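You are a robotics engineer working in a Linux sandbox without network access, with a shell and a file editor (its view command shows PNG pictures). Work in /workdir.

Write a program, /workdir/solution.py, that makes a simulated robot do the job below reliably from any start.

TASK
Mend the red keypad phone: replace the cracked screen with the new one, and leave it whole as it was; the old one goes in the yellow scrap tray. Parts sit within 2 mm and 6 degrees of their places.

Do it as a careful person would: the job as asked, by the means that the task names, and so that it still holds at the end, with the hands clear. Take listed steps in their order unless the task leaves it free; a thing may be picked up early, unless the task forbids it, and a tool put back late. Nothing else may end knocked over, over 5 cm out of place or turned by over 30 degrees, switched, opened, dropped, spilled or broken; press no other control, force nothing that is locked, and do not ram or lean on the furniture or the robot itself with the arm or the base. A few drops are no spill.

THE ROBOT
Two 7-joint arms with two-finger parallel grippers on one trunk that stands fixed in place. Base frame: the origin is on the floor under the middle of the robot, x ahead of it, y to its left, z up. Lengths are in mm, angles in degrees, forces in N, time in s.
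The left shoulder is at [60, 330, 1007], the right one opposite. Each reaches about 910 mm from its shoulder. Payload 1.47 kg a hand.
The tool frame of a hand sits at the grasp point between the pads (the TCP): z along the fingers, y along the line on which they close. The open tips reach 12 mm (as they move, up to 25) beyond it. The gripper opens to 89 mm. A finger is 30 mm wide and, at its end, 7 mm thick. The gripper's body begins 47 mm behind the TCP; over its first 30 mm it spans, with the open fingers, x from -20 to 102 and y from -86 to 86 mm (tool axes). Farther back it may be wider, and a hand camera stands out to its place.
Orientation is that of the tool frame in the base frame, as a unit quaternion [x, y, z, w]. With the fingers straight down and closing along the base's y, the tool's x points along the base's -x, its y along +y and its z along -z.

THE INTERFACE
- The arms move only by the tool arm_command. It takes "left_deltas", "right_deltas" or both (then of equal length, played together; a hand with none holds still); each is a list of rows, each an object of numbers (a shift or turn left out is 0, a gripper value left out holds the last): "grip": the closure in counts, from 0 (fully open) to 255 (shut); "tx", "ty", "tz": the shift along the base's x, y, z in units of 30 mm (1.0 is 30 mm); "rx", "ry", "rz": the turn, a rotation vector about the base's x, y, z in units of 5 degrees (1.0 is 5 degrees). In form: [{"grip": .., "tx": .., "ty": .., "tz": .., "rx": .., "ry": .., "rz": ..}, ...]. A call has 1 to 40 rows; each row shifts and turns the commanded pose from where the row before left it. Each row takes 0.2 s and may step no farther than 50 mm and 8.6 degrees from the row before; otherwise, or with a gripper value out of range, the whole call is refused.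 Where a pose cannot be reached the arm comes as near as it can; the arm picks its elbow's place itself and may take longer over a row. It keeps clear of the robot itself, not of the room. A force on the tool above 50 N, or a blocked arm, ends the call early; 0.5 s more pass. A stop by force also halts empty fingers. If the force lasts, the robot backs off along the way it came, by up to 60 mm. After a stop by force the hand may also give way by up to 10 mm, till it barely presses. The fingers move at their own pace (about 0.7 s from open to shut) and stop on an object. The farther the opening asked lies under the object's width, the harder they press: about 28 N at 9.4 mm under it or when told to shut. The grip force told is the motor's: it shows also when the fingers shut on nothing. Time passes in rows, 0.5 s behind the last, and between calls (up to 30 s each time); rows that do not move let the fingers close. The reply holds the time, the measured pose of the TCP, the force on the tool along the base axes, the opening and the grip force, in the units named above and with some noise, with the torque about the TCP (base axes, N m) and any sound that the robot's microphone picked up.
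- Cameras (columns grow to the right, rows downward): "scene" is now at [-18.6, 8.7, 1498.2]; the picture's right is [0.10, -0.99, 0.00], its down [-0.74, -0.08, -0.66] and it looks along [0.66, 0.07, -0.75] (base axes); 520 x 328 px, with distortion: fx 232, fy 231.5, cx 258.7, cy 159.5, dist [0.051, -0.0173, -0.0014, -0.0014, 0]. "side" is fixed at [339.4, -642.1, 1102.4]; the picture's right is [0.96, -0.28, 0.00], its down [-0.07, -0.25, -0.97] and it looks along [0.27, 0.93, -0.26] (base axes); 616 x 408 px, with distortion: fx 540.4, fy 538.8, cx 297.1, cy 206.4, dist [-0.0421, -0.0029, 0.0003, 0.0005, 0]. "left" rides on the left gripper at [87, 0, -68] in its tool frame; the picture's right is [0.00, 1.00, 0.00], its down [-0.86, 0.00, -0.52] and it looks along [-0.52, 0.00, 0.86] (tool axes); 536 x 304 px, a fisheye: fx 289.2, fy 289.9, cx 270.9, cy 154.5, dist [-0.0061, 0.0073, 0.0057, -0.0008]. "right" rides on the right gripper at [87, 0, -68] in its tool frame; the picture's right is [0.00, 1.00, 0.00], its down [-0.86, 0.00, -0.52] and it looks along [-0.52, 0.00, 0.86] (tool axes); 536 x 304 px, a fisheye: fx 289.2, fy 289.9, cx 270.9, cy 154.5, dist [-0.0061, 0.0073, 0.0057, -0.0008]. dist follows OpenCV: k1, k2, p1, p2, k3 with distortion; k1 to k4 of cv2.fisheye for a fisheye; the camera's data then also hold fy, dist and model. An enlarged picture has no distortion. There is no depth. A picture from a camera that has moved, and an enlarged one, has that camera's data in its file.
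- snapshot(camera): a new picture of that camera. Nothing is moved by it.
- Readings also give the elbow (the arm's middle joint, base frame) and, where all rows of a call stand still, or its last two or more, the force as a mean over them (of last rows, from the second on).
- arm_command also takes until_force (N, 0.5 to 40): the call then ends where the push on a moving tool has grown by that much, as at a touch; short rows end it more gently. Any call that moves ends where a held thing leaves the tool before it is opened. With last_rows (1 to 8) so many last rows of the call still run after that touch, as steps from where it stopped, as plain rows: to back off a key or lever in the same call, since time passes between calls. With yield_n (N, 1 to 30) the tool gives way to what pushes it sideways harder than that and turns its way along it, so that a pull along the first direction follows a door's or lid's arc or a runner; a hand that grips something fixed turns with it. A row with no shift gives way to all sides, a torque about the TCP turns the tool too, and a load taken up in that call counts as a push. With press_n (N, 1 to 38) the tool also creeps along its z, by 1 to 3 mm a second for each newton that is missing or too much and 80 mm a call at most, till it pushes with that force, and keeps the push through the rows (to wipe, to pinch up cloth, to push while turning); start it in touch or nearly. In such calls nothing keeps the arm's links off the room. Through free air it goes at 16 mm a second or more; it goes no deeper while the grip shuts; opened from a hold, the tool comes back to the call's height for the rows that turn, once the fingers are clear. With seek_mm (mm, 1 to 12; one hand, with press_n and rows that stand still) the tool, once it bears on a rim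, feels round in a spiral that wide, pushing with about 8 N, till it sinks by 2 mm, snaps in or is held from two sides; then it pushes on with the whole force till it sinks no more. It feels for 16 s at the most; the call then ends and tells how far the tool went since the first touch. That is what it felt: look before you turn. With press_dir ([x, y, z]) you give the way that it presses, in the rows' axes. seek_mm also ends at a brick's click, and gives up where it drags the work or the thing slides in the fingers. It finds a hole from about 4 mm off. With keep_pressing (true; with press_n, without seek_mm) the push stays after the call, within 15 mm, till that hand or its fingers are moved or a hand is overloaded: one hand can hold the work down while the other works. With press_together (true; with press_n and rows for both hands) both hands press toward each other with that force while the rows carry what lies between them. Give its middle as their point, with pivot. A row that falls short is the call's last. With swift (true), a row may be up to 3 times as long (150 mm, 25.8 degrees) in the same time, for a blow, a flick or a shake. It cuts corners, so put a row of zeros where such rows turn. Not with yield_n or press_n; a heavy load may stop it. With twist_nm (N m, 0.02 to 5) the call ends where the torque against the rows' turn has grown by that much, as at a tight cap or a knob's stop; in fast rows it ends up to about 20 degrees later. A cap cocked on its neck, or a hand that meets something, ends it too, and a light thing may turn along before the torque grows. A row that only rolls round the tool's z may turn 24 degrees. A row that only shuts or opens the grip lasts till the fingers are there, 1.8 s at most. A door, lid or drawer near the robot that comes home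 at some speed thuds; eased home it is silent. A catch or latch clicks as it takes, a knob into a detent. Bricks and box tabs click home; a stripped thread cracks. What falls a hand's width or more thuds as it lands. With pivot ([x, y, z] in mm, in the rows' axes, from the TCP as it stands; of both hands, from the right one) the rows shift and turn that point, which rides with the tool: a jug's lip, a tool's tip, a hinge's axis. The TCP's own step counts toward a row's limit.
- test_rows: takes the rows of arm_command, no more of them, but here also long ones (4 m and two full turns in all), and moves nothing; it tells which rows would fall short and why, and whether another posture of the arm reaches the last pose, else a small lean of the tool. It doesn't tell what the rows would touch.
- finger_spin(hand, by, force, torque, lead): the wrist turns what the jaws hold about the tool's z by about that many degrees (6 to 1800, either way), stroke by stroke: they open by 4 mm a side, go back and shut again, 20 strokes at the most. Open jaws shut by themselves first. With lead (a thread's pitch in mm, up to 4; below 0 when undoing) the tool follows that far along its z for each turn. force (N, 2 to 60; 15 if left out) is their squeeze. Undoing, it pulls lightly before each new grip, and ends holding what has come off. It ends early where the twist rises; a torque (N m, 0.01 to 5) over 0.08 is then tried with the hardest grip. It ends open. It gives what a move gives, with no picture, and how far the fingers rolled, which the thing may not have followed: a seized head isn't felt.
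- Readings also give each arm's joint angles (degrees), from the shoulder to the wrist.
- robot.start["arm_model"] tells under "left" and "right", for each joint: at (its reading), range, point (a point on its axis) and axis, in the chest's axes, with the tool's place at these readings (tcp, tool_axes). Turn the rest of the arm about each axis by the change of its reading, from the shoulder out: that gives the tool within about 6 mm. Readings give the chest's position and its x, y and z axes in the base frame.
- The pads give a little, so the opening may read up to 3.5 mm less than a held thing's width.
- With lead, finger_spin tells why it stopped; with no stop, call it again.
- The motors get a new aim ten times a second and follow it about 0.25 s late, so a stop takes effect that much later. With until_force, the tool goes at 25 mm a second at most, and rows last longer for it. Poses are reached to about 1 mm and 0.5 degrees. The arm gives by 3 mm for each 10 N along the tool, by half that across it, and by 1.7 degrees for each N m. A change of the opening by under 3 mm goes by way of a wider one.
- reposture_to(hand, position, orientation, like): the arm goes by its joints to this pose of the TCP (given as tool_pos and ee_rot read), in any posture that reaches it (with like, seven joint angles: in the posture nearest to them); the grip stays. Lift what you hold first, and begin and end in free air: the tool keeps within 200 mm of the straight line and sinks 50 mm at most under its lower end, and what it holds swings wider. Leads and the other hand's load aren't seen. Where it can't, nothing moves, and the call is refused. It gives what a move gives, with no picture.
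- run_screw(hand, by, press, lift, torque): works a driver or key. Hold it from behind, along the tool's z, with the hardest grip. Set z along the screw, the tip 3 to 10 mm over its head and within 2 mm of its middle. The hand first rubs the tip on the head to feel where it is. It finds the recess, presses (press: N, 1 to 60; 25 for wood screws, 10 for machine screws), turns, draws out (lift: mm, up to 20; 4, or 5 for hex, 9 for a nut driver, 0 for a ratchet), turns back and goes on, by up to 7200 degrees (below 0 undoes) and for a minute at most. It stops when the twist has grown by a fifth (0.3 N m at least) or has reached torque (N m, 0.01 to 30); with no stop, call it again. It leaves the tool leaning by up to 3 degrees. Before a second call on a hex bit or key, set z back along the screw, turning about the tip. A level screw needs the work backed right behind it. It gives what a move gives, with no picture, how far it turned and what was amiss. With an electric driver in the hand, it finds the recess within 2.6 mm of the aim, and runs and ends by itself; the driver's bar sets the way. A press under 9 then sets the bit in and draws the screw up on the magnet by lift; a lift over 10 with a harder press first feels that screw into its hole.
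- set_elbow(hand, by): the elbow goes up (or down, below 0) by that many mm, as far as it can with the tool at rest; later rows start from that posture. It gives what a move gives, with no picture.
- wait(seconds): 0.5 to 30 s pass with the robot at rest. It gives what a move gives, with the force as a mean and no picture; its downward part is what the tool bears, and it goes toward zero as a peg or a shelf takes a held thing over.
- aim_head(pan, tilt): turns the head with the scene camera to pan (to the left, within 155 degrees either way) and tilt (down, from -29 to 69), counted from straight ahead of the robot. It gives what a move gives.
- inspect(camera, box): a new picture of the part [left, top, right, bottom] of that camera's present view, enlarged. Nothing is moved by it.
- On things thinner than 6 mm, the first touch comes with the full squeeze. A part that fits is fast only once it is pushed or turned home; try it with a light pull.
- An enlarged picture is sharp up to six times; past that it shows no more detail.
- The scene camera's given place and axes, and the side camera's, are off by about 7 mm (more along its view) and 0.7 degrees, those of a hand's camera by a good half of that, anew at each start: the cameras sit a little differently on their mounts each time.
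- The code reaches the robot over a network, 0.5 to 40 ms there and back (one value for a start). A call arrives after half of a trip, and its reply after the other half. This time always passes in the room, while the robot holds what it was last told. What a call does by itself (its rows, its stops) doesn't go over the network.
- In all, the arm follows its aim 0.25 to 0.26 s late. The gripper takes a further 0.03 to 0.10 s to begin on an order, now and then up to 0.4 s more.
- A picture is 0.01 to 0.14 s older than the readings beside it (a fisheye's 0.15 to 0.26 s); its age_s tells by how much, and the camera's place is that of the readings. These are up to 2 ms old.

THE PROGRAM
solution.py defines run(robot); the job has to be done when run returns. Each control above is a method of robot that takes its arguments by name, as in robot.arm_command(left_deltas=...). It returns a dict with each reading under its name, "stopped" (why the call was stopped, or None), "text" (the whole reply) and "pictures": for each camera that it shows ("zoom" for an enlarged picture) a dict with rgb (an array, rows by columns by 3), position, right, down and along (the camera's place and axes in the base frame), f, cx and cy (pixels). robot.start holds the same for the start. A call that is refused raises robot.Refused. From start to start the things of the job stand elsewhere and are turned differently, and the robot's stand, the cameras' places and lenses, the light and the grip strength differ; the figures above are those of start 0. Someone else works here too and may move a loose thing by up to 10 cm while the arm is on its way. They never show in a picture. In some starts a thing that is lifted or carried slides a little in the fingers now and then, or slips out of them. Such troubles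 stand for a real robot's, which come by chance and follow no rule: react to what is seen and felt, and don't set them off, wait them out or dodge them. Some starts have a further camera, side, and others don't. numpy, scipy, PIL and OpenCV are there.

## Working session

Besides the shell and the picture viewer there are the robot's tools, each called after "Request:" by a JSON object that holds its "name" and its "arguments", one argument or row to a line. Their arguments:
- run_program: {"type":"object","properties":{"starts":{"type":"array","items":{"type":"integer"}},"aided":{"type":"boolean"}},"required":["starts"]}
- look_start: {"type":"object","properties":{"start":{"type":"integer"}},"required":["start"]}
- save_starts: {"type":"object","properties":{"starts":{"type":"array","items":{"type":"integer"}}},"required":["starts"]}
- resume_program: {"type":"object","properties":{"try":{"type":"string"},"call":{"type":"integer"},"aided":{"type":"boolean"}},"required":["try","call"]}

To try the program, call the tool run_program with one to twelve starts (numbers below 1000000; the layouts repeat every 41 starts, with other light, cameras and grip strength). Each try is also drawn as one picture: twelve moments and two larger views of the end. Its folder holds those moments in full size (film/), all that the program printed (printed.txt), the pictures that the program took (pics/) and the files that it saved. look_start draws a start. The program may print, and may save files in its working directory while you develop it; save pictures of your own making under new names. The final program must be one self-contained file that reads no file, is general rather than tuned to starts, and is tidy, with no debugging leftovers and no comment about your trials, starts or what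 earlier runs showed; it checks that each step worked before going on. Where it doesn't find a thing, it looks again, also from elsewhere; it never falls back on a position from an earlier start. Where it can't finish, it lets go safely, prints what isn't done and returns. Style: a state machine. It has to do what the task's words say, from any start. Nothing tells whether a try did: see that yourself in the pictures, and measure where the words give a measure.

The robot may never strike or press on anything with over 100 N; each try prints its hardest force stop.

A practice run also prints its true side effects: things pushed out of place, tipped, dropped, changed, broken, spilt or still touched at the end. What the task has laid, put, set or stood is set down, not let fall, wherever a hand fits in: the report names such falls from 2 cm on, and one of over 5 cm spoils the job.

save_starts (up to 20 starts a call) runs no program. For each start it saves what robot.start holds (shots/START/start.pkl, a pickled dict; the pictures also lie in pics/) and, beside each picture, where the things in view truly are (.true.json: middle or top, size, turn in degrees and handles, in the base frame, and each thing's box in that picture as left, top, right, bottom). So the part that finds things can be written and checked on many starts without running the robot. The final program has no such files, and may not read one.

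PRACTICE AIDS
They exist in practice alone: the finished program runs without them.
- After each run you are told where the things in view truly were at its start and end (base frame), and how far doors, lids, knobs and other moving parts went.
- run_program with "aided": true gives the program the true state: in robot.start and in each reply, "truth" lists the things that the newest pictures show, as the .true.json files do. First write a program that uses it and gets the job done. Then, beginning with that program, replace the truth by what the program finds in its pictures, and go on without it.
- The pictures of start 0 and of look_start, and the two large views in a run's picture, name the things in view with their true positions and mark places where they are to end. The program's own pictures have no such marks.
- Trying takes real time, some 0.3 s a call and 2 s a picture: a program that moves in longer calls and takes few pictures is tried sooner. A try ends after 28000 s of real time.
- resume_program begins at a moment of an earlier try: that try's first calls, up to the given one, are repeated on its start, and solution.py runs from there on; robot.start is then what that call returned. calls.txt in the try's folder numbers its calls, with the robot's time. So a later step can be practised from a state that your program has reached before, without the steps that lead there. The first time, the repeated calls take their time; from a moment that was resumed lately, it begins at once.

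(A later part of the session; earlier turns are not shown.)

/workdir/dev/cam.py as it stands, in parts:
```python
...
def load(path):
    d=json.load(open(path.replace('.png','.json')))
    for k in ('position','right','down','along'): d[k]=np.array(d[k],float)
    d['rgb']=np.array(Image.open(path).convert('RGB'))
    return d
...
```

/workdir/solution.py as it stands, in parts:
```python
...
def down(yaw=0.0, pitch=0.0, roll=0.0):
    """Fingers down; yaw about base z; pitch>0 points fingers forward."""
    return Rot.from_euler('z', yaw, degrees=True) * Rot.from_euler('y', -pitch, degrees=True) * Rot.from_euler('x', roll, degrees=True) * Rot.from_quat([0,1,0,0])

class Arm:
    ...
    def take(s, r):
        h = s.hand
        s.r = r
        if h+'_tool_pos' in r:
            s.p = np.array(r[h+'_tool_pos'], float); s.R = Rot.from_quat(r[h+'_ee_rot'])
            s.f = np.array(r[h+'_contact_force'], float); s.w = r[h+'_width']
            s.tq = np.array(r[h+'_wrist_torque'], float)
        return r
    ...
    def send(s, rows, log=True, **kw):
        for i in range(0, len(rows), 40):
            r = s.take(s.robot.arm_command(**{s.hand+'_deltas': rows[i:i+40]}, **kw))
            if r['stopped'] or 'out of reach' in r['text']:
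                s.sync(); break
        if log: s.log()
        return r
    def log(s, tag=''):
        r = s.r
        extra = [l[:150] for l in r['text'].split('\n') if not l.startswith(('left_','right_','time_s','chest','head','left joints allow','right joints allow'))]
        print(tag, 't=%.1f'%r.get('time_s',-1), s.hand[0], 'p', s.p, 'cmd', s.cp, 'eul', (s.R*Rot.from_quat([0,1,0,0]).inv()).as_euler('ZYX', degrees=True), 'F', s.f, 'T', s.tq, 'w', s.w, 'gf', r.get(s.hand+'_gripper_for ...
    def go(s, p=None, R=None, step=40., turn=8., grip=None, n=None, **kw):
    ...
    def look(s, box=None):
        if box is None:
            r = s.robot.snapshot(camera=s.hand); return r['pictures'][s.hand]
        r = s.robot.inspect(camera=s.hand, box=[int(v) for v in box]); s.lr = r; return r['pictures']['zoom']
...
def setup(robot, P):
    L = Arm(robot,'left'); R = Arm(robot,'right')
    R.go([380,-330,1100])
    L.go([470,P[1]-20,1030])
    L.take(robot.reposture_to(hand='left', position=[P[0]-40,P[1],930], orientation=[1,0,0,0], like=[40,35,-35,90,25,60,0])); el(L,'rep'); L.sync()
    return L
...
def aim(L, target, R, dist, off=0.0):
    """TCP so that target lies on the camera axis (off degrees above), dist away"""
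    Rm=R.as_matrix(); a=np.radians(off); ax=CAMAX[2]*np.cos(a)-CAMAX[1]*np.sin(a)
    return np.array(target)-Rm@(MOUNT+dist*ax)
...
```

View /workdir/pics/m.png

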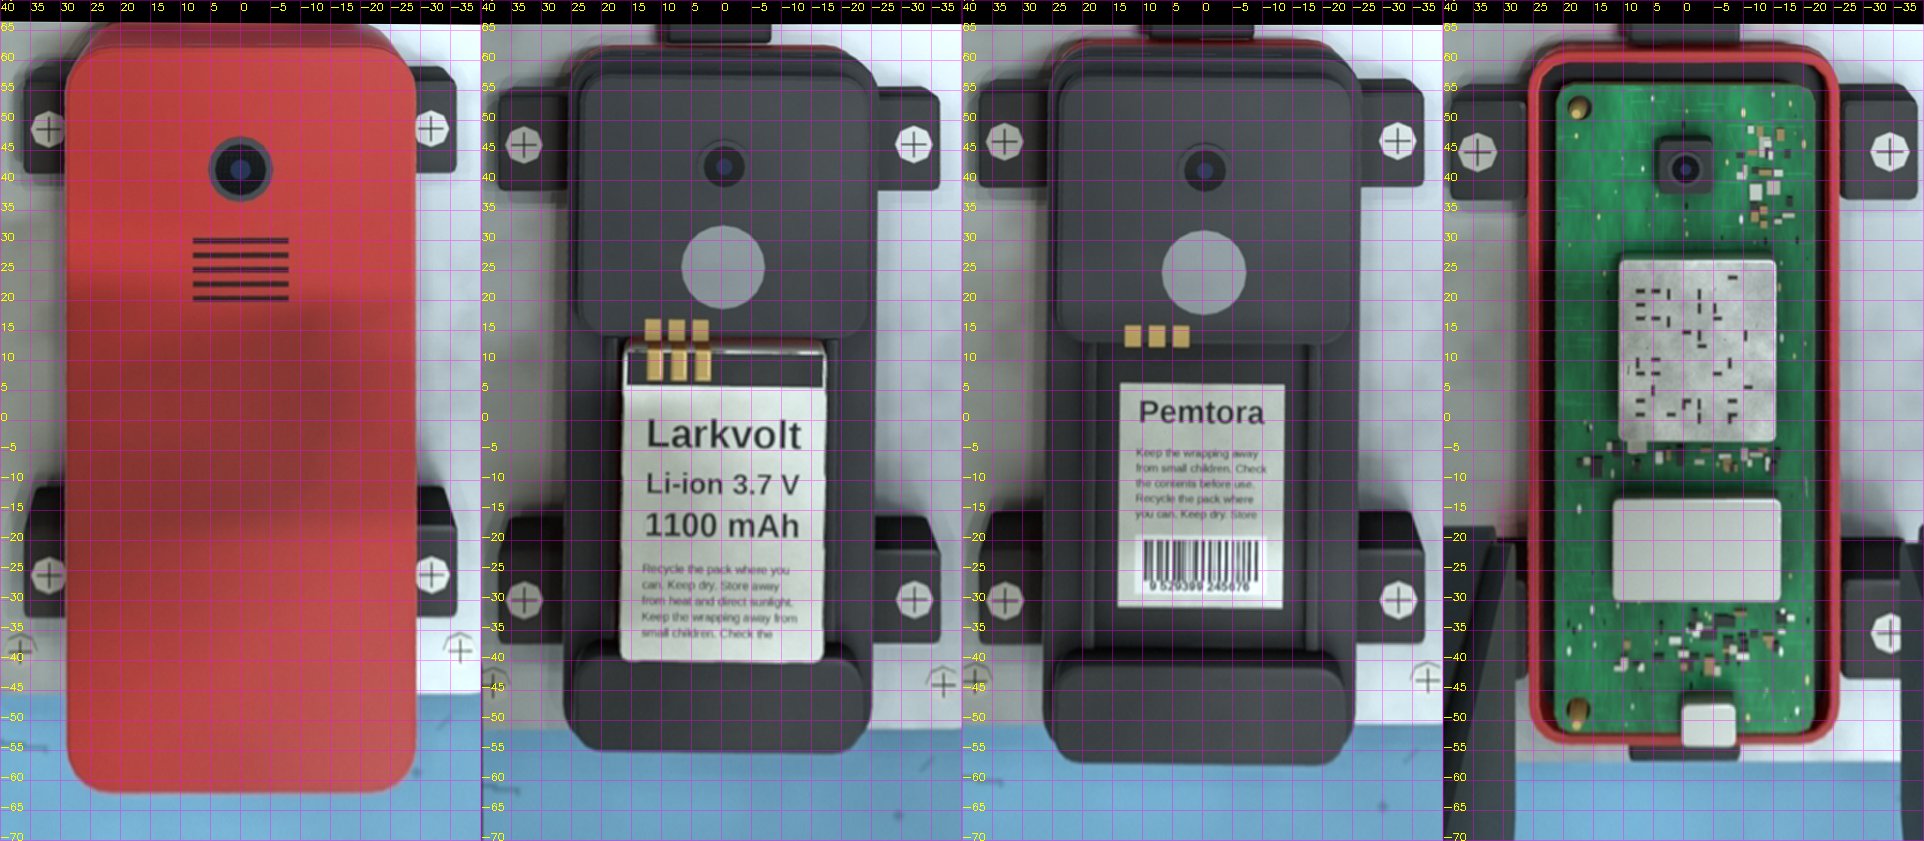

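```bash
mkdir -p /workdir/dev && cd /workdir && cat > dev/main.py <<'EOF'
"""Mends the keypad phone: takes it apart, swaps the screen and closes it again.

The left hand does the work. Its camera is calibrated on the phone's fixture and learns each
part's look while the part still sits in the phone. With that look the part is later found
on the bench, measured in the fingers and checked in its seat.

Lengths are in mm, angles in degrees, forces in N. The phone's frame has its origin on the
bench under the phone's middle and x toward the lens; a part's frame has the same axes, with
its origin in the middle of the part's underside.
"""
from dataclasses import dataclass, field
from itertools import product

import cv2
import numpy as np
from scipy.optimize import least_squares
from scipy.spatial.transform import Rotation

BENCH_GUESS = 740.0     # usual bench height; only starts the search, the true one is measured
RES = 5.0               # pixels per mm of the stored looks
TOUCH = 2.5             # force that counts as a touch
SNAP_PUSH = 14.0        # force that sends a snap fit home
SNAP_PULL = 2.5         # light pull that a closed snap fit withstands
SQUEEZE = 10.0          # how far under a part's width the fingers are told to close
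CLEARANCE = 8.0         # a carried part's gap over the highest thing in its way
TRAY_RIM, TRAY_FLOOR, TRAY_INSIDE = 25.0, 4.0, 100.0
FIXTURE = (150.0, 100.0)
MOST_TRIES = 12         # grasps allowed for one step


class GiveUp(Exception):
    """The job cannot be finished; the message tells why."""


# ------------------------------------------------------------------------------- geometry

def turn(x=0.0, y=0.0, z=0.0):
    return Rotation.from_rotvec(np.radians([x, y, z]))


def hand_down(yaw=0.0, lean=0.0):
    """Fingers down. At yaw 0 the camera is on the far side; lean swings the fingers toward it."""
    return turn(z=yaw) * turn(y=-lean) * turn(x=180)


def tip_reach(opening):
    """How far the fingertips stand beyond the TCP at this opening."""
    return float(np.interp(opening, [0, 19, 33, 44, 54, 65, 75, 89],
                           [24.6, 25.2, 24.7, 23.6, 22.3, 20.1, 17.4, 12.2]))


class Pose:
    """A rigid frame: position p and rotation r."""

    def __init__(self, p=(0, 0, 0), r=None):
        self.p = np.array(p, float)
        self.r = Rotation.identity() if r is None else r

    def __mul__(self, other):
        return Pose(self.apply(other.p), self.r * other.r)

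    def inv(self):
        return Pose(-self.r.inv().apply(self.p), self.r.inv())

    def apply(self, points):
        return np.asarray(points, float) @ self.r.as_matrix().T + self.p

    def step(self, x=0.0, y=0.0, z=0.0, rx=0.0, ry=0.0, rz=0.0):
        """This frame shifted and turned along its own axes."""
        return self * Pose((x, y, z), turn(rx, ry, rz))

    def raised(self, dz):
        return Pose(self.p + (0, 0, dz), self.r)

    def at_height(self, z):
        return self.raised(z - self.p[2])

    def level(self):
        return Pose(self.p, turn(z=self.yaw))

    def offset(self, other):
        """The step that leads from this frame to the other."""
        between = self.inv() * other
        return np.r_[between.p, np.degrees(between.r.as_rotvec())]

    @property
    def yaw(self):
        x, y, _ = self.r.apply([1, 0, 0])
        return float(np.degrees(np.arctan2(y, x)))


def outline(pose, size, z=0.0):
    """The corners of a rectangle that lies in the frame at height z."""
    return pose.apply([(a * size[0] / 2, b * size[1] / 2, z)
                       for a, b in ((1, 1), (1, -1), (-1, -1), (-1, 1))])


# --------------------------------------------------------------------------------- models

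@dataclass
class Grip:
    """A way to hold a part; tip is where the fingertips' lowest edge goes, in its frame."""
    tip: tuple
    width: float
    opening: float
    yaw: float = 0.0
    lean: float = 0.0

    @property
    def tool(self):
        r = hand_down(self.yaw, self.lean)
        edge = (-15 * np.sign(self.lean), 0, tip_reach(self.width))
        return Pose(self.tip - r.apply(edge), r)

    def reversed(self):
        return Grip(self.tip, self.width, self.opening, self.yaw + 180, -self.lean)


@dataclass
class Mark:
    """A small patch of a thing's look, at a known point of its frame."""
    point: np.ndarray
    look: np.ndarray


@dataclass
class Thing:
    """Something that is found by its face, a top view that lies at face_z in its frame."""
    name: str
    size: tuple
    face_z: float
    face: np.ndarray = None
    marks: list = field(default_factory=list)
    pose: Pose = None


@dataclass
class Part(Thing):
    """A part of the phone. It is seated with the first of its grips only."""
    seat: tuple = (0, 0, 0)     # its place in the phone's frame
    grips: tuple = ()
    areas: tuple = ()           # (x, y, z, length, width) of flat areas that bear marks
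    lead: float = 0.0           # height over the seat from which it can touch the phone
    snaps: bool = False
    latched: bool = False


def sketch(size, ground, *boxes):
    """Paints rounded boxes (x, y, length, width, radius, colour) on a plain ground."""
    x, y = np.meshgrid(*[(np.arange(int(s * RES)) - (int(s * RES) - 1) / 2) / RES for s in size],
                       indexing="ij")
    image = np.ones(x.shape + (3,)) * ground
    for cx, cy, length, width, radius, colour in boxes:
        dx, dy = abs(x - cx) - length / 2 + radius, abs(y - cy) - width / 2 + radius
        outside = np.hypot(dx.clip(0), dy.clip(0)) + np.maximum(dx, dy).clip(max=0) - radius
        image += np.clip(0.5 - outside / 0.35, 0, 1)[..., None] * (colour - image)
    return image.astype(np.float32)


def cut_mark(face, point, side):
    centre = [(face.shape[k] - 1) / 2 + point[k] * RES for k in (1, 0)]
    return Mark(np.array(point, float), cv2.getRectSubPix(face, (int(side * RES),) * 2, centre))


BLUE, RED, YELLOW = (110, 170, 210), (200, 55, 50), (225, 195, 35)
BLACK, STEEL, WHITE = (40, 42, 45), (180, 190, 195), (225, 232, 235)


def phone_model():
    """The closed phone in its fixture, marked by its lens, its speaker and four screws."""
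    screws = list(product((-42, 42), (-36, 36)))
    face = sketch((170, 116), BLUE, (0, 0, *FIXTURE, 6, STEEL),
                  *[(x, y * 0.95, 16, 14, 1, BLACK) for x, y in screws], (0, 0, 125, 59, 10, RED),
                  (42, 0, 10.8, 10.8, 5.4, (75, 80, 85)), (42, 0, 8.4, 8.4, 4.2, (25, 28, 32)),
                  (42, 0, 3.4, 3.4, 1.7, (50, 58, 100)),
                  *[(25.2 + 2.4 * k, 0, 1.0, 16, 0, BLACK) for k in range(-2, 3)])
    screw = sketch((8.6, 8.6), BLACK, (0, 0, 6.8, 6.8, 3.4, WHITE),
                   (0, 0, 4.6, 0.5, 0, BLACK), (0, 0, 0.5, 4.6, 0, BLACK))
    top = 37.3
    marks = [cut_mark(face, (42, 0, top), 14), cut_mark(face, (25.2, 0, top), 20)]
    return Thing("phone", (170, 116), top, face,
                 marks + [Mark(np.array([x, y, 18.4]), screw) for x, y in screws])


def tray_model():
    return Thing("scrap tray", (110, 110), 16.0,
                 sketch((134, 134), BLUE, (0, 0, 110, 110, 10, YELLOW)))


def screen_model(name):
    """A screen goes in held by its ends, with the hand leaning so that only a corner of each
    fingertip dips between the posts of the shell."""
    return Part(name, (44, 36, 5), 4.9, seat=(23, 0, 16), lead=6,
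                grips=(Grip((0, 8, 0.8), 44, 51, -90, 15), Grip((0, 0, 0.8), 36, 44)),
                areas=((0, 0, 4.9, 34, 24),))


def new_screen_model():
    """The new screen is known by its green label and its orange ribbon."""
    part = screen_model("new screen")
    part.face = sketch((42, 34), WHITE, (14, 0, 4.4, 24, 0, (160, 166, 172)),
                       (0, 0, 11.4, 20, 1.6, (70, 190, 105)), (0, 0, 4.4, 15, 0, (160, 215, 180)),
                       (-17, 0, 11, 18, 0, (215, 130, 55)), (-13.3, 0, 2.3, 13.4, 0, (240, 215, 135)))
    part.marks = [cut_mark(part.face, (x, y, 4.9), 5.6)
                  for x, y in product((5.4, -5.4), (-10, 10))]
    part.marks += [cut_mark(part.face, (-12.5, y, 4.9), 8) for y in (-8, 8)]
    return part


def layer_models():
    """The parts over the screen, from the outside in."""
    def along(z, width, opening):
        return tuple(Grip((x, 0, z), width, opening) for x in (0, 25, -25))

    return [
        Part("cover", (125, 59, 18.3), 18.3, seat=(0, 0, 19), lead=15, snaps=True,
             grips=along(5, 59, 74), areas=((33, 0, 18.3, 32, 20),)),
        Part("battery", (52, 34, 6), 6, seat=(-14, 0, 29), lead=7,
             grips=(Grip((0, 0, 2), 34, 44), Grip((0, 0, 2), 52, 60, -90)),
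             areas=((12, 0, 6, 18, 24), (-9, 0, 6, 22, 24))),
        Part("inner frame", (120, 54, 16), 14, seat=(0, 0, 17), lead=12, snaps=True,
             grips=along(5.5, 54, 68), areas=((32, 0, 16, 32, 26), (-14, 0, 12, 34, 24))),
        Part("board", (110, 44, 5), 2.5, seat=(0, 0, 22), lead=8,
             grips=(Grip((7, -2, 1.8), 26, 35), Grip((12, -2, 1.8), 26, 38), Grip((0, 0, -2), 44, 52)),
             areas=((11, -2, 4, 20, 16), (41, -8, 1.6, 16, 16), (-39, 0, 1.6, 8, 24))),
    ]


# --------------------------------------------------------------------------------- vision

class View:
    """An enlarged (distortion-free) picture with the pose of its camera."""

    def __init__(self, picture, camera, hand=None):
        self.camera, self.hand = camera, hand
        self.lens = np.array([[picture["f"], 0, picture["cx"]],
                              [0, picture.get("fy", picture["f"]), picture["cy"]], [0, 0, 1]])
        self.blurred = {0: np.asarray(picture["rgb"], np.float32)}

    def flatten(self, plane, shape, res):
        """The picture as it falls on the plane: rows along its x, columns along its y."""
        local = self.camera.inv() * plane
        axes = local.r.as_matrix() / res
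        corner = local.p - axes[:, :2] @ ((np.array(shape[:2]) - 1) / 2)
        blur = int(self.lens[0, 0] / np.linalg.norm(local.p) / res / 1.4)
        if blur not in self.blurred:
            self.blurred[blur] = cv2.GaussianBlur(self.blurred[0], (0, 0), 0.7 * blur)
        return cv2.warpPerspective(
            self.blurred[blur], self.lens @ np.c_[axes[:, 1], axes[:, 0], corner],
            (int(shape[1]), int(shape[0])), flags=cv2.INTER_CUBIC | cv2.WARP_INVERSE_MAP,
            borderValue=(90, 90, 90))

    def match(self, plane, look, res, search, by_colour=False):
        """Slides a look over the plane; gives the best score and the plane shifted there."""
        margin = int(np.ceil(search * res))
        seen = self.flatten(plane, np.add(look.shape[:2], 2 * margin), res)
        if by_colour:
            scores = cv2.matchTemplate(seen.reshape(len(seen), -1), look.reshape(len(look), -1),
                                       cv2.TM_CCOEFF_NORMED)[:, ::3]
        else:
            scores = cv2.matchTemplate(seen, look, cv2.TM_CCOEFF_NORMED)
        i, j = np.unravel_index(np.argmax(scores[1:-1, 1:-1]), np.subtract(scores.shape, 2))
        shift = []
        for k, (low, mid, high) in ((i, scores[i:i + 3, j + 1]), (j, scores[i + 1, j:j + 3])):
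            between = np.clip((high - low) / max(4 * mid - 2 * low - 2 * high, 1e-6), -1, 1)
            shift.append((k + 1 + between - margin) / res)
        return float(scores[i + 1, j + 1]), plane.step(*shift)


def scan(view, thing, guesses, search, res=1.0):
    """Tries a thing's face around each guessed pose; gives (score, pose), the best first."""
    shape = [int(round(n * res / RES)) for n in thing.face.shape[1::-1]]
    face = cv2.resize(thing.face, shape, interpolation=cv2.INTER_AREA)
    hits = [view.match(guess.step(z=thing.face_z), face, res, search, True) for guess in guesses]
    return sorted(((score, plane.step(z=-thing.face_z)) for score, plane in hits),
                  key=lambda hit: -hit[0])


def sight(view, marks, pose, search):
    """The marks that show near where the pose puts them: their numbers and camera rays."""
    numbers, rays = [], []
    for number, mark in enumerate(marks):
        score, plane = view.match(pose.step(*mark.point), mark.look, RES, search)
        if score > 0.72:
            ray = view.camera.inv().apply(plane.p)
            numbers.append(number)
            rays.append(ray / np.linalg.norm(ray))
    return numbers, np.reshape(rays, (-1, 3))


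def ray_gaps(camera, rays, points):
    """By how much each of a camera's rays misses its point."""
    return np.cross(rays, camera.inv().apply(points))[:, :2]


def fit(thing, guess, views, search, slack=(20,) * 6):
    """The pose that lays a thing's marks on what the views show, or None if they don't show it.

    slack tells how far the pose is expected to be from the guess along each of its six steps.
    """
    points = np.array([mark.point for mark in thing.marks])
    step = np.zeros(6)
    for attempt, near in enumerate((2.5, 2.0, 1.0)):
        pose = guess.step(*step)
        seen = [(view, *sight(view, thing.marks, pose if attempt == 2 else
                              scan(view, thing, [pose], search, 2.0)[0][1], near)) for view in views]

        def gaps(step):
            return [ray_gaps(view.camera, rays, guess.step(*step).apply(points[numbers]))
                    for view, numbers, rays in seen]

        step = least_squares(lambda s: np.r_[np.concatenate(gaps(s)).ravel(), 0.1 * s / slack],
                             step, loss="soft_l1", f_scale=0.15).x
    agreeing = min(np.sum(np.linalg.norm(gap, axis=1) < 0.6) for gap in gaps(step))
    return guess.step(*step) if agreeing >= max(3, 0.45 * len(points)) else None


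def learn_look(part, pose, views):
    """Takes a part's face and marks from views of it at a known pose."""
    first = views[0]
    part.face = first.flatten(pose.step(z=part.face_z), (np.array(part.size[:2]) - 3) * RES, RES)
    part.marks = []
    for *middle, length, width in part.areas:
        area = first.flatten(pose.step(*middle), (length * RES, width * RES), RES).mean(axis=2)
        corners = cv2.goodFeaturesToTrack(area, 8, 0.06, 6 * RES, blockSize=13)
        for column, row in [] if corners is None else corners[:, 0]:
            point = np.add(middle, (row / RES - length / 2, column / RES - width / 2, 0))
            mark = Mark(point, first.flatten(pose.step(*point), (9 * RES, 9 * RES), RES))
            rays = [sight(view, [mark], pose, 2.0)[1] for view in views]
            if all(len(ray) for ray in rays):
                found = least_squares(lambda p: np.ravel(
                    [ray_gaps(v.camera, ray, pose.apply([p])) for v, ray in zip(views, rays)]), point)
                if np.abs(found.fun).max() < 0.3:
                    part.marks.append(Mark(found.x, mark.look))


def calibrate(phone, views, mount):
    """Finds the camera's true mount on the hand and the phone's pose together, or None."""
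    points = np.array([mark.point for mark in phone.marks])
    x = np.zeros(10 + points.size)

    def unpack(x):
        pose = phone.pose.step(*x[6:9], rz=x[9])
        return mount.step(*x[:6]), pose, pose.apply(points + x[10:].reshape(-1, 3))

    def gaps(x):
        camera, _, places = unpack(x)
        return np.concatenate([ray_gaps(view.hand * camera, rays, places[numbers])
                               for view, numbers, rays in seen])

    slack = np.r_[5, 5, 5, 1, 1, 1, 30, 30, 30, 10, np.full(points.size, 0.2)]
    for attempt, near in enumerate((6.0, 3.0, 1.2)):
        camera, pose, _ = unpack(x)
        seen = []
        for view in views:
            view.camera = view.hand * camera
            start = pose if attempt else scan(view, phone, [pose], 25)[0][1]
            seen.append((view, *sight(view, phone.marks, start, near)))
        x = least_squares(lambda x: np.r_[gaps(x).ravel(), 0.1 * x / slack], x,
                          loss="soft_l1", f_scale=0.15).x
    agreeing = np.sum(np.linalg.norm(gaps(x), axis=1) < 0.5)
    return unpack(x)[:2] if agreeing >= 3 * len(views) else None


def bare_bench(image):
    """Where a top view of the work area shows nothing but the bench."""
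    logs = np.log(cv2.GaussianBlur(image, (0, 0), 1.5).clip(5))
    tint = logs - logs.mean(axis=2, keepdims=True)
    return np.linalg.norm(tint - np.median(tint, axis=(0, 1)), axis=2) < 0.17


def camera_pose(picture):
    axes = np.array([picture["right"], picture["down"], picture["along"]], float).T
    return Pose(picture["position"], Rotation.from_matrix(axes))


# ------------------------------------------------------------------------------------ arm

class Arm:
    """One arm with its gripper and its camera."""

    def __init__(self, robot, side):
        self.robot, self.side = robot, side
        self.note(robot.start)
        self.aim = self.pose
        self.optics = robot.start["pictures"][side]
        self.drawn_mount = self.mount = self.pose.inv() * camera_pose(self.optics)

    def note(self, reply):
        side = self.side
        self.pose = Pose(reply[side + "_tool_pos"], Rotation.from_quat(reply[side + "_ee_rot"]))
        self.width, self.squeeze = reply[side + "_width"], reply[side + "_gripper_force"]
        self.stopped, self.text = reply["stopped"], reply["text"]

    def rows(self, start, goal, stride):
        """Equal rows between two poses; a wide turn goes the way that the wrist allows."""
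        if abs(goal.yaw - start.yaw) > 150:
            middle = Pose((start.p + goal.p) / 2, hand_down((start.yaw + goal.yaw) / 2))
            return self.rows(start, middle, stride) + self.rows(middle, goal, stride)
        shift, twist = goal.p - start.p, np.degrees((goal.r * start.r.inv()).as_rotvec())
        count = max(1, int(np.ceil(max(np.linalg.norm(shift) / stride, np.linalg.norm(twist) / 8))))
        row = zip(("tx", "ty", "tz", "rx", "ry", "rz"), np.r_[shift / 30, twist / 5] / count)
        return [{key: float(value) for key, value in row}] * count

    def play(self, rows, **options):
        """Runs rows; False if they were cut short."""
        for first in range(0, len(rows), 40):
            self.note(self.robot.arm_command(**{self.side + "_deltas": rows[first:first + 40]},
                                             **options))
            if self.stopped or "out of reach" in self.text:
                self.aim = self.pose
                return False
        return True

    def move(self, goal, stride=35.0, **options):
        rows = self.rows(self.aim, goal, stride)
        self.aim = goal
        return self.play(rows, **options)

    def rise(self, distance, stride=10.0, **options):
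        return self.move(self.aim.raised(distance), stride, **options)

    def feel_down(self, distance, force=TOUCH, stride=1.0):
        """Goes down until the push has grown by the force; True if it has."""
        return not self.rise(-distance, stride, until_force=force)

    def align(self, goal):
        """Moves to a nearby pose and takes out what the joints' friction leaves."""
        self.move(goal, 4.0)
        for _ in range(5):
            shift, twist = goal.p - self.pose.p, (goal.r * self.pose.r.inv()).as_rotvec()
            if np.all(np.abs(shift) < (0.35, 0.35, 1.0)) and np.linalg.norm(twist) < np.radians(0.35):
                return
            nudge = Pose(goal.p + 0.6 * shift, Rotation.from_rotvec(0.6 * twist) * goal.r)
            if not self.play(self.rows(goal, nudge, 4.0)):
                return

    def can_reach(self, goal):
        reply = self.robot.test_rows(**{self.side + "_deltas": self.rows(self.aim, goal, 1000.0)})
        return "short" not in reply["text"]

    def set_opening(self, opening):
        self.play([{"grip": int(round(255 * (1 - opening / 89)))}])

    def holds(self, width):
        return abs(self.width - width) < 3.5 and self.squeeze > 4

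    def take_posture(self, goal):
        """Changes to a posture with the elbow drawn in, away from what stands at the side."""
        self.note(self.robot.reposture_to(hand=self.side, position=goal.p.tolist(),
                                          orientation=goal.r.as_quat().tolist(),
                                          like=[40, 35, -35, 90, 25, 60, 0]))
        self.aim = self.pose

    def facing(self, point, r, distance):
        """The hand pose that shows a point well clear of the fingers, from that distance."""
        slant = np.radians(22)
        ahead = self.mount.p + distance * np.array([-np.sin(slant), 0, np.cos(slant)])
        return Pose(point - r.apply(ahead), r)

    def picture(self, points):
        """A view of these points, taken once the hand has come to rest."""
        self.note(self.robot.wait(seconds=0.5))
        local = (self.pose * self.mount).inv().apply(points)
        radius = np.hypot(local[:, 0], local[:, 1]).clip(1e-6)
        scale = self.optics["f"] * np.arctan2(radius, local[:, 2]) / radius
        pixels = local[:, :2] * scale[:, None] + (self.optics["cx"], self.optics["cy"])
        size = np.array(self.optics["rgb"].shape[1::-1])
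        low = np.clip(pixels.min(axis=0), 0, size - 60)
        high = np.clip(pixels.max(axis=0), low + 60, size)
        reply = self.robot.inspect(camera=self.side, box=[int(v) for v in (*low, *high)])
        picture = reply["pictures"]["zoom"]
        hand = Pose(self.pose.p, camera_pose(picture).r * self.drawn_mount.r.inv())
        return View(picture, hand * self.mount, hand)


# ------------------------------------------------------------------------------------ job

class Job:
    """The state machine. Each state is a method that returns the next one."""

    AREA, AREA_MIDDLE = (350, 560), (-95, 0)    # the bench around the phone, in the phone's frame

    def __init__(self, robot):
        self.robot = robot
        self.arm = Arm(robot, "left")
        self.phone, self.tray = phone_model(), tray_model()
        layers, old, new = layer_models(), screen_model("cracked screen"), new_screen_model()
        self.parts = [*layers, old, new]
        self.steps = ([(part, "bench") for part in layers] + [(old, "tray")]
                      + [(part, "phone") for part in (new, *reversed(layers))])
        self.done = 0
        self.tries = [0] * len(self.steps)
        self.failed_grips = []
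        self.overview = self.bare = None    # the last view of the work area, and its free bench
        self.views = []                     # the last views of the part in work
        self.grip = self.held = None        # how it is held, and its pose in the tool's frame

    def run(self):
        state = self.find_phone
        try:
            while state:
                state = state()
        except (GiveUp, self.robot.Refused) as reason:
            self.give_up(reason)

    @property
    def part(self):
        return self.steps[self.done][0]

    @property
    def goal(self):
        return self.steps[self.done][1]

    @property
    def bench(self):
        return self.phone.pose.p[2]

    @property
    def seat(self):
        return self.phone.pose.step(*self.part.seat)

    # ----- states: getting ready

    def find_phone(self):
        """Clears the right arm away and looks for the phone with the head."""
        idle = Arm(self.robot, "right")
        idle.move(Pose((380, -330, 1100), idle.pose.r))
        guesses = [Pose((650, 200, BENCH_GUESS), turn(z=yaw)) for yaw in range(-90, 90, 10)]
        height, width = self.robot.start["pictures"]["scene"]["rgb"].shape[:2]
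        box = [width // 4, height // 6, 3 * width // 4, 5 * height // 6]
        for pan, hand_y in ((16, None), (16, 330), (0, 330), (32, 30)):
            if hand_y is not None:
                self.arm.move(Pose((330, hand_y, 1100), self.arm.aim.r))
            self.robot.aim_head(pan=pan, tilt=47)
            picture = self.robot.inspect(camera="scene", box=box)["pictures"]["zoom"]
            score, pose = scan(View(picture, camera_pose(picture)), self.phone, guesses, 400, 0.4)[0]
            if score > 0.6:
                self.phone.pose = pose
                return self.measure_phone
        raise GiveUp("the phone is not to be seen")

    def measure_phone(self):
        """Looks at the phone from several sides, which also calibrates the hand camera."""
        arm, phone = self.arm, self.phone
        x, y, z = phone.pose.p
        arm.move(Pose((min(x - 100, 470), y - 20, z + 290), arm.aim.r))
        arm.take_posture(Pose((x - 90, y, z + 210), hand_down()))
        for _ in range(3):
            arm.move(arm.facing(phone.pose.raised(phone.face_z).p, hand_down(0, 15), 260))
            view = arm.picture(outline(phone.pose, (240, 200), phone.face_z))
            guesses = [self.along_ray(view, phone.pose, dz).step(rz=yaw)
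                       for dz, yaw in product((-20, 0, 20), range(-12, 13, 3))]
            phone.pose = scan(view, phone, guesses, 50)[0][1]
            views = []
            for yaw, lean in ((0, -8), (70, 8), (0, 22), (-45, 0), (-90, 15)):
                arm.move(arm.facing(phone.pose.raised(30).p, hand_down(yaw, lean), 200))
                views.append(arm.picture(outline(phone.pose, (130, 110), 30)))
            found = calibrate(phone, views, arm.drawn_mount)
            if found:
                arm.mount, phone.pose = found
                print(f"phone found at {np.round(phone.pose.p, 1)}")
                self.survey()
                return self.look
            phone.pose = phone.pose.step(rz=180)
        raise GiveUp("the phone could not be measured")

    # ----- states: one step

    def look(self):
        """Finds the step's part, and either ticks the step off or goes to grasp the part."""
        part = self.part
        if not part.marks:
            return self.learn
        if part.pose is None or not self.locate(part.pose):
            return self.search
        return self.judge

    def learn(self):
        """Learns the look of the part that has just been laid bare."""
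        part = self.part
        part.pose = self.seat
        for lean in (10, 18):
            self.views = [self.view_part(part.pose, 0, -8), *self.view_pair(part.pose, lean)][::-1]
            learn_look(part, part.pose, self.views)
            if len(part.marks) >= 4:
                return self.judge
        raise GiveUp(f"the {part.name} does not show in the phone")

    def search(self):
        """Looks over the whole work area for the part, if need be from other places too."""
        part = self.part
        for x, y in ((0, 0), (-50, -120), (-50, 100), (50, 0)):
            self.survey(x, y)
            middle = self.phone.pose.step(*self.AREA_MIDDLE)
            guesses = [middle.step(z=z, rz=yaw) for z, yaw in product((2, 25), range(0, 360, 10))]
            tried = []
            for _, pose in scan(self.overview, part, guesses, 330, 0.6):
                if len(tried) < 3 and self.in_area(pose) and not any(
                        np.all(np.abs(pose.offset(other)[[0, 1, 5]]) < (25, 25, 45)) for other in tried):
                    tried.append(pose)
                    if self.locate(pose):
                        return self.judge
        raise GiveUp(f"the {part.name} is not to be seen")

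    def judge(self):
        """Goes on to the next step if the part lies where this one wants it."""
        if self.has_arrived():
            print(f"{self.part.name}: {'on' if self.goal == 'bench' else 'in'} the {self.goal}")
            self.failed_grips = []
            self.done += 1
            return self.look if self.done < len(self.steps) else self.finish
        self.tries[self.done] += 1
        if self.tries[self.done] > MOST_TRIES:
            raise GiveUp(f"the {self.part.name} could not be brought to the {self.goal}")
        return self.grasp

    def grasp(self):
        """Closes the fingers on the part, after a last look from just above it and at it."""
        arm, part = self.arm, self.part
        grip = self.choose_grip()
        arm.set_opening(grip.opening)
        self.travel(part.pose.step(z=part.size[2] + 25) * grip.tool)
        pose = fit(part, part.pose, [*self.views, self.part_picture(part.pose)], 5)
        if pose is None:
            print(f"{part.name}: no longer where it was")
            return self.look
        part.pose = pose
        goal = pose * grip.tool
        near = pose.step(z=part.size[2] + 3) * grip.tool
        if arm.move(near, 4.0, until_force=TOUCH + 1):
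            arm.align(near)
            arm.move(pose.step(z=(pose.inv() * near).p[2] - (pose.inv() * arm.pose).p[2])
                     * grip.tool, 1.0, until_force=TOUCH)
        still_there = fit(part, pose, [self.part_picture(pose)], 4, (1,) * 6)
        if still_there is None or np.abs(pose.offset(still_there)[:2]).max() > 2.5:
            print(f"{part.name}: no longer where it was")
        elif (pose.inv() * arm.pose).p[2] - (pose.inv() * goal).p[2] > 2.5:
            print(f"{part.name}: the fingers found no room")
            self.failed_grips.append(grip)
        else:
            arm.set_opening(grip.width - SQUEEZE)
            if arm.holds(grip.width):
                self.grip, self.held = grip, grip.tool.inv()
                return self.lift
            print(f"{part.name}: the fingers did not take hold")
            self.failed_grips.append(grip)
            arm.set_opening(grip.opening)
        arm.rise(30)
        return self.look

    def lift(self):
        """Draws the part straight up, which also opens a snap fit, and turns it level."""
        arm = self.arm
        self.part.latched = False
        arm.rise(max(12, self.carry_height() - self.lowest_point()), 2.5)
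        if not self.check_hold():
            return self.recover
        if self.goal == "tray":
            return self.scrap
        if self.goal == "phone" and self.grip is self.part.grips[0]:
            return self.insert
        return self.set_down

    def set_down(self):
        """Lays the part on a free spot of the bench."""
        arm = self.arm
        for _ in range(3):
            spot = self.free_spot()
            if not self.carry(spot):
                return self.recover
            if self.lower_to(self.bench):
                break
            self.mark_taken(self.bare, spot, self.part.size)
            arm.rise(self.carry_height() - self.lowest_point())
        return self.release

    def scrap(self):
        """Lays the part in the tray, which it keeps in sight on the way."""
        arm, tray = self.arm, self.tray
        if tray.pose is None:
            return self.set_down
        for _ in range(4):
            if not self.carry(self.tray_spot()):
                return self.recover
            before = tray.pose
            view = arm.picture(outline(before, (260, 260), TRAY_RIM))
            if not self.find_tray(view, before, 110):
                break
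            if np.abs(before.offset(tray.pose)[:2]).max() < 8:
                if self.lower_to(self.bench + TRAY_FLOOR):
                    return self.release
                arm.rise(self.carry_height() - self.lowest_point())
        tray.pose = None
        return self.set_down

    def insert(self):
        """Sets the part into its seat by what the camera shows of it in the fingers."""
        arm, part, seat = self.arm, self.part, self.seat
        if not self.carry(seat):
            return self.recover
        for _ in range(4):
            if not self.held_well():
                print(f"{part.name}: sits askew in the fingers")
                break
            goal = seat * self.held.inv()
            arm.align(goal.raised(part.lead))
            arm.feel_down(arm.pose.p[2] - goal.p[2] + 1.5)
            if arm.pose.p[2] - goal.p[2] > 0.7:
                arm.feel_down(arm.pose.p[2] - goal.p[2] + 2.5, 2 * TOUCH if part.snaps else TOUCH)
            if not self.check_hold():
                return self.recover
            if part.snaps and self.near_seat(part.pose, 3.0):
                part.latched = self.snap_home()
            if part.latched if part.snaps else self.near_seat(part.pose, 1.3):
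                return self.release
            print(f"{part.name}: did not go home")
            arm.rise(max(6, seat.p[2] + part.lead + 3 - self.lowest_point()), 2.5)
            if not self.check_hold():
                return self.recover
        else:
            return self.step_back
        arm.rise(max(0, self.carry_height() - self.lowest_point()))
        return self.set_down

    def step_back(self):
        """A part that won't go home may rest on a displaced one: checks that one again."""
        self.arm.rise(max(0, self.carry_height() - self.lowest_point()))
        state = self.set_down()
        state()
        if self.steps[self.done - 1][1] == "phone":
            self.done -= 1
        return self.look

    def release(self):
        arm = self.arm
        self.part.pose = arm.pose * self.held
        arm.set_opening(self.grip.opening)
        self.grip = self.held = None
        arm.rise(12, 3.0)
        return self.look

    def recover(self):
        """The part has left the fingers: it will lie somewhere under them."""
        print(f"{self.part.name}: slipped out of the fingers")
        self.part.pose = (self.arm.pose * self.held).level().at_height(self.bench)
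        self.grip = self.held = None
        self.arm.rise(20, 5.0)
        return self.look

    def finish(self):
        self.withdraw()
        print("the phone is mended")

    def give_up(self, reason):
        """Lets go safely and tells what is left to do."""
        print(f"giving up: {reason}")
        for part, goal in self.steps[self.done:]:
            print(f"not done: {part.name} to the {goal}")
        try:
            if self.grip:
                self.arm.feel_down(self.lowest_point() - self.bench + 5, stride=2.0)
                self.release()
            self.withdraw()
        except self.robot.Refused as refusal:
            print(f"the hand could not be withdrawn: {refusal}")

    # ----- looking

    @staticmethod
    def along_ray(view, pose, dz):
        """The pose slid up by dz along the line of sight."""
        ray = view.camera.p - pose.p
        return Pose(pose.p + ray * dz / ray[2], pose.r)

    def in_area(self, pose):
        local = self.phone.pose.inv().apply(pose.p)[:2] - self.AREA_MIDDLE
        return np.all(np.abs(local) < np.divide(self.AREA, 2) + 15)

    def survey(self, x=0, y=0):
        """Takes a view of the whole work area; notes the free bench and the tray."""
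        arm = self.arm
        middle = self.phone.pose.step(*self.AREA_MIDDLE)
        self.travel(arm.facing(middle.step(x, y).p, hand_down(0, 20), 470))
        self.overview = arm.picture(outline(middle, self.AREA))
        self.bare = bare_bench(self.overview.flatten(middle, self.AREA, 1.0))
        self.find_tray(self.overview, middle, 330)

    def find_tray(self, view, around, search):
        guesses = [around.level().at_height(self.bench).step(rz=yaw) for yaw in range(0, 90, 6)]
        score, pose = scan(view, self.tray, guesses, search, 0.5)[0]
        self.tray.pose = pose if score > 0.55 else None
        return self.tray.pose is not None

    def part_picture(self, pose, margin=16):
        return self.arm.picture(outline(pose, np.add(self.part.size[:2], margin), self.part.face_z))

    def view_part(self, pose, aside, lean, margin=16):
        middle = pose.apply([0, 0, self.part.face_z])
        self.travel(self.arm.facing(middle + (0, aside, 0), hand_down(0, lean), 180))
        return self.part_picture(pose, margin)

    def side_steps(self, pose):
        """Two sideways shifts for a pair of views, kept toward the phone's line."""
        inward = np.clip(0.4 * (self.phone.pose.p[1] - pose.p[1]), -38, 38)
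        return sorted((inward - 38, inward + 38), key=abs)

    def view_pair(self, pose, lean):
        return [self.view_part(pose, aside, lean) for aside in self.side_steps(pose)[::-1]]

    def locate(self, rough):
        """Measures the part's pose from two views, if it lies near the rough one."""
        part = self.part
        first, second = self.side_steps(rough)
        view = self.view_part(rough, first, 10, 60)
        tilts = [(0, 0)] + [(17 * np.cos(a), 17 * np.sin(a)) for a in np.arange(8) * np.pi / 4]
        heights = {rough.p[2]} | {self.bench + z for z in (2, 14, 26, 38)}
        guesses = [self.along_ray(view, rough.level(), z - rough.p[2]).step(rz=yaw)
                   for z, yaw in product(heights, range(-30, 31, 6))]
        pose = scan(view, part, guesses, 35)[0][1]
        guesses = [self.along_ray(view, pose, dz).step(rx=rx, ry=ry).step(rz=yaw)
                   for (rx, ry), yaw, dz in product(tilts, (-4, 0, 4), (-6, 0, 6))]
        pose = fit(part, scan(view, part, guesses, 6, 1.5)[0][1], [view], 4, (8,) * 6)
        if pose is None:
            return False
        self.views = [view, self.view_part(pose, second, 10, 30)]
        pose = fit(part, pose, self.views, 10)
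        if pose is not None:
            part.pose = pose
        return pose is not None

    def near_seat(self, pose, gap):
        """Whether no corner of the part is more than gap over its place, nor much beside it."""
        size = self.part.size
        errors = np.abs(outline(pose, size) - outline(self.seat, size))
        return errors[:, :2].max() < 1.8 and errors[:, 2].max() < gap

    def has_arrived(self):
        part = self.part
        if self.goal == "phone":
            return part.latched if part.snaps else self.near_seat(part.pose, 1.2)
        corners = outline(part.pose, part.size)
        if self.goal == "bench":
            local = np.abs(self.phone.pose.inv().apply(corners))
            beside = (local[:, :2].min(axis=0) > np.divide(FIXTURE, 2)).any()
            return beside and corners[:, 2].max() < self.bench + 4
        if self.tray.pose is None or corners[:, 2].min() < self.bench + TRAY_FLOOR + 4:
            views = self.views
            self.survey()
            self.views = views
        if self.tray.pose is None:
            raise GiveUp("the scrap tray is not to be seen")
        local = self.tray.pose.inv().apply(corners)
        return np.abs(local[:, :2]).max() < TRAY_INSIDE / 2 + 4 and local[:, 2].max() < TRAY_RIM

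    # ----- handling

    def travel(self, goal):
        """Moves the empty hand, over everything that lies on the bench."""
        arm = self.arm
        if arm.width > 60 and goal.p[2] > self.bench + 110:
            arm.set_opening(arm.width)
        safe = self.bench + 85
        if arm.aim.p[2] < safe:
            arm.move(arm.aim.at_height(safe), 15.0)
        if goal.p[2] < safe:
            arm.move(goal.at_height(safe))
            arm.move(goal, 10.0)
        else:
            arm.move(goal)

    def withdraw(self):
        arm = self.arm
        arm.rise(40)
        if self.phone.pose is not None:
            arm.move(Pose(self.phone.pose.p + (-150, 0, 260), arm.aim.r))

    def choose_grip(self):
        """The first grip that suits how the part lies and has failed least."""
        part = self.part

        def cost(choice):
            rank, grip = choice
            tool = part.pose * grip.tool
            slope = abs(tool.r.apply([0, 1, 0])[2])
            lowest = outline(tool.step(z=tip_reach(grip.width)), (30, grip.width))[:, 2].min()
            return (0.1 * rank + 0.4 * self.failed_grips.count(grip) + (slope > 0.2)
                    + 3 * (abs(tool.yaw) > 135) + 3 * (lowest < self.bench - 1))

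        grips = [*part.grips, *(grip.reversed() for grip in part.grips)]
        for _, grip in sorted(enumerate(grips), key=cost):
            if self.arm.can_reach(part.pose * grip.tool):
                return grip
        raise GiveUp(f"the {part.name} lies out of reach")

    def lowest_point(self):
        return outline(self.arm.pose * self.held, self.part.size)[:, 2].min()

    def carry_height(self):
        """Low, but over the tray's rim and over all that is in the phone or in the way."""
        tops = [outline(part.pose, part.size, part.size[2])[:, 2].max()
                for part in self.parts if part is not self.part and part.pose is not None]
        below = [part for part in self.parts[self.parts.index(self.part) + 1:]]
        tops += [self.bench + part.seat[2] + part.size[2] for part in below]
        return max(self.bench + TRAY_RIM + 1, *tops) + CLEARANCE

    def check_hold(self):
        """Measures how the part sits in the fingers now; False if it is gone."""
        arm, part = self.arm, self.part
        if not arm.holds(self.grip.width):
            return False
        view = self.part_picture(arm.pose * self.held, 24)
        if not arm.holds(self.grip.width):
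            return False
        axes = np.abs(self.held.r.as_matrix().T)
        slack = np.r_[axes @ (10, 0.3, 10), axes @ (0.3, 10, 0.3)]
        pose = fit(part, view.hand * self.held, [view], 6, slack)
        if pose is None:
            pivot = view.hand.step(z=tip_reach(self.grip.width) - 3)
            guesses = [pivot.step(z=dz, ry=angle) * pivot.inv() * view.hand * self.held
                       for dz, angle in product((-3, 0, 3, 6), range(-36, 37, 6))]
            pose = fit(part, scan(view, part, guesses, 20, 1.5)[0][1], [view], 4, slack)
        self.hold_known = pose is not None
        if self.hold_known:
            self.held = view.hand.inv() * pose
        part.pose = view.hand * self.held
        return True

    def held_well(self):
        """Whether the fingers will clear the phone when the part is in its seat."""
        error = np.abs(self.grip.tool.offset(self.held.inv()))
        return self.hold_known and error[4] < 4 and error[0] < (6 if self.part.snaps else 2.5)

    def carry(self, place):
        """Brings the part over a place, level; False if it is lost on the way."""
        arm = self.arm
        goal = place.at_height(self.carry_height()) * self.held.inv()
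        if abs(goal.yaw) > 130:
            goal = place.at_height(self.carry_height()).step(
                rz=np.clip(goal.yaw, -130, 130) - goal.yaw) * self.held.inv()
        arm.move(goal, 20.0)
        return self.check_hold()

    def lower_to(self, z):
        """Lowers the part until it rests; False if that is well over the height z."""
        arm = self.arm
        arm.move((arm.aim * self.held).level() * self.held.inv(), 5.0)
        if not arm.feel_down(max(1, self.lowest_point() - z - 5), TOUCH + 1, 4.0):
            arm.feel_down(self.lowest_point() - z + 3)
        return self.lowest_point() - z < 3 or not self.hold_known

    def snap_home(self):
        """Presses the part home and tries it with a light pull."""
        arm = self.arm
        arm.feel_down(12, SNAP_PUSH)
        held_back = not arm.rise(4.5, 0.3, until_force=SNAP_PULL) and "pop" not in arm.text
        if held_back:
            arm.feel_down(6, SNAP_PUSH / 2, 0.5)
        return held_back and arm.holds(self.grip.width)

    def mark_taken(self, bare, pose, size):
        middle = self.phone.pose.step(*self.AREA_MIDDLE)
        corners = middle.inv().apply(outline(pose, size))[:, :2] + np.divide(self.AREA, 2)
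        taken = np.zeros(bare.shape, np.uint8)
        cv2.fillConvexPoly(taken, np.round(corners[:, ::-1]).astype(np.int32), 1)
        bare[taken > 0] = False

    def free_spot(self):
        """The nearest bare spot with room for the part and the fingers, away from the tray."""
        bare = self.bare.copy()
        self.mark_taken(bare, self.phone.pose, FIXTURE)
        if self.tray.pose is not None:
            self.mark_taken(bare, self.tray.pose, self.tray.size)
        for other in self.parts:
            if other is not self.part and other.pose is not None:
                self.mark_taken(bare, other.pose, other.size)
        length, width = self.part.size[:2]
        blocked = cv2.boxFilter(1 - bare.astype(np.float32), -1, (int(width + 48), int(length + 36)),
                                normalize=False, borderType=cv2.BORDER_REPLICATE)
        x, y = np.indices(bare.shape) + np.reshape(
            np.subtract(self.AREA_MIDDLE, np.divide(self.AREA, 2)), (2, 1, 1))
        here = self.phone.pose.inv().apply(self.part.pose.p)
        cost = np.hypot(x - here[0], y - here[1]) + 4 * blocked + 1.5 * np.clip(60 - y, 0, None)
        cost[(x > -15) | (x < -240 + length / 2) | (np.abs(y) > 210)] = np.inf
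        best = np.unravel_index(np.argmin(cost), cost.shape)
        return self.phone.pose.step(x[best], y[best])

    def tray_spot(self):
        """A place over the tray's middle, with the hand turned as little as its reach allows."""
        middle = Pose(self.tray.pose.p, self.phone.pose.r)
        for inward, yaw, tilt in ((0, 0, 0), (8, 25, 0), (12, 50, 0), (12, 50, 8), (14, 50, 16)):
            spot = middle.step(-inward, inward / 2).step(ry=-tilt).step(rz=yaw)
            if self.arm.can_reach(spot.at_height(self.carry_height()) * self.held.inv()):
                return spot
        raise GiveUp("the scrap tray is out of reach")


def run(robot):
    Job(robot).run()
EOF
cat > dev/dbg.py <<'EOF'


# ======== debugging wrapper (not part of the program)
import pickle, time, sys
np.set_printoptions(precision=2, suppress=True, linewidth=200)
_REC = []
def _ps(p): return 'None' if p is None else '%s r%s' % (p.p, np.degrees(p.r.as_rotvec()))
_fit = fit
def fit(thing, guess, views, search, slack=(20,)*6):
    p = _fit(thing, guess, views, search, slack)
    print('    fit', sys._getframe(1).f_code.co_name, len(views), [v.n for v in views], _ps(p), '' if p is None else 'd %s' % guess.offset(p))
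    return p
_scan = scan
def scan(view, thing, guesses, search, res=1.0):
    r = _scan(view, thing, guesses, search, res)
    if len(guesses) > 1: print('    scan', sys._getframe(1).f_code.co_name, thing.name, '%.2f' % r[0][0], _ps(r[0][1]))
    return r
_learn = learn_look
def learn_look(part, pose, views):
    _learn(part, pose, views); print('    learnt', part.name, len(part.marks), np.array([m.point[2] for m in part.marks]).round(1))
_cal = calibrate
def calibrate(phone, views, mount):
    r = _cal(phone, views, mount); print('    cal', r and (mount.offset(r[0]), _ps(r[1]))); return r
_pic = Arm.picture
def _picture(self, pts):
    v = _pic(self, pts); v.n = len(_REC)
    _REC.append(dict(rgb=v.blurred[0].astype(np.uint8), lens=v.lens, hp=v.hand.p, hq=v.hand.r.as_quat(), mp=self.mount.p, mq=self.mount.r.as_quat(), who=sys._getframe(1).f_code.co_name))
    return v
Arm.picture = _picture
_note = Arm.note
_ST = dict(ey=-1e9, t=0, truth={})
def _n(self, r):
    _note(self, r); _ST['t'] = r.get('time_s', 0)
    if self.side == 'left' and _ST['t'] > 15: _ST['ey'] = max(_ST['ey'], r['left_elbow'][1]); _ST['j'] = r['left_joint angles']
    ex = [l[:170] for l in r['text'].split('\n') if not l.startswith(('left_', 'right_', 'time_s', 'chest', 'head', 'left joints allow', 'right joints allow', 'arm_model')) and l.strip()]
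    ex = [('touch' if 'changed by as much' in l else l) for l in ex]
    if ex and _ST['t'] > 0: print('      ! t=%.1f' % _ST['t'], self.pose.p, 'F', r[self.side + '_contact_force'], 'w', self.width, ex)
Arm.note = _n
_cr = Arm.can_reach
def _can(self, goal):
    t = self.robot.test_rows(left_deltas=self.rows(self.aim, goal, 1000.0))['text']; r = _cr(self, goal)
    if not r or not _ST.get('cr'): print('    can_reach', r, t[:300])
    _ST['cr'] = 1; return r
Arm.can_reach = _can
_al = Arm.align
def _align(self, goal):
    _al(self, goal); print('    aligned', goal.offset(self.pose))
Arm.align = _align
_ch = Job.check_hold
def _check(self):
    r = _ch(self)
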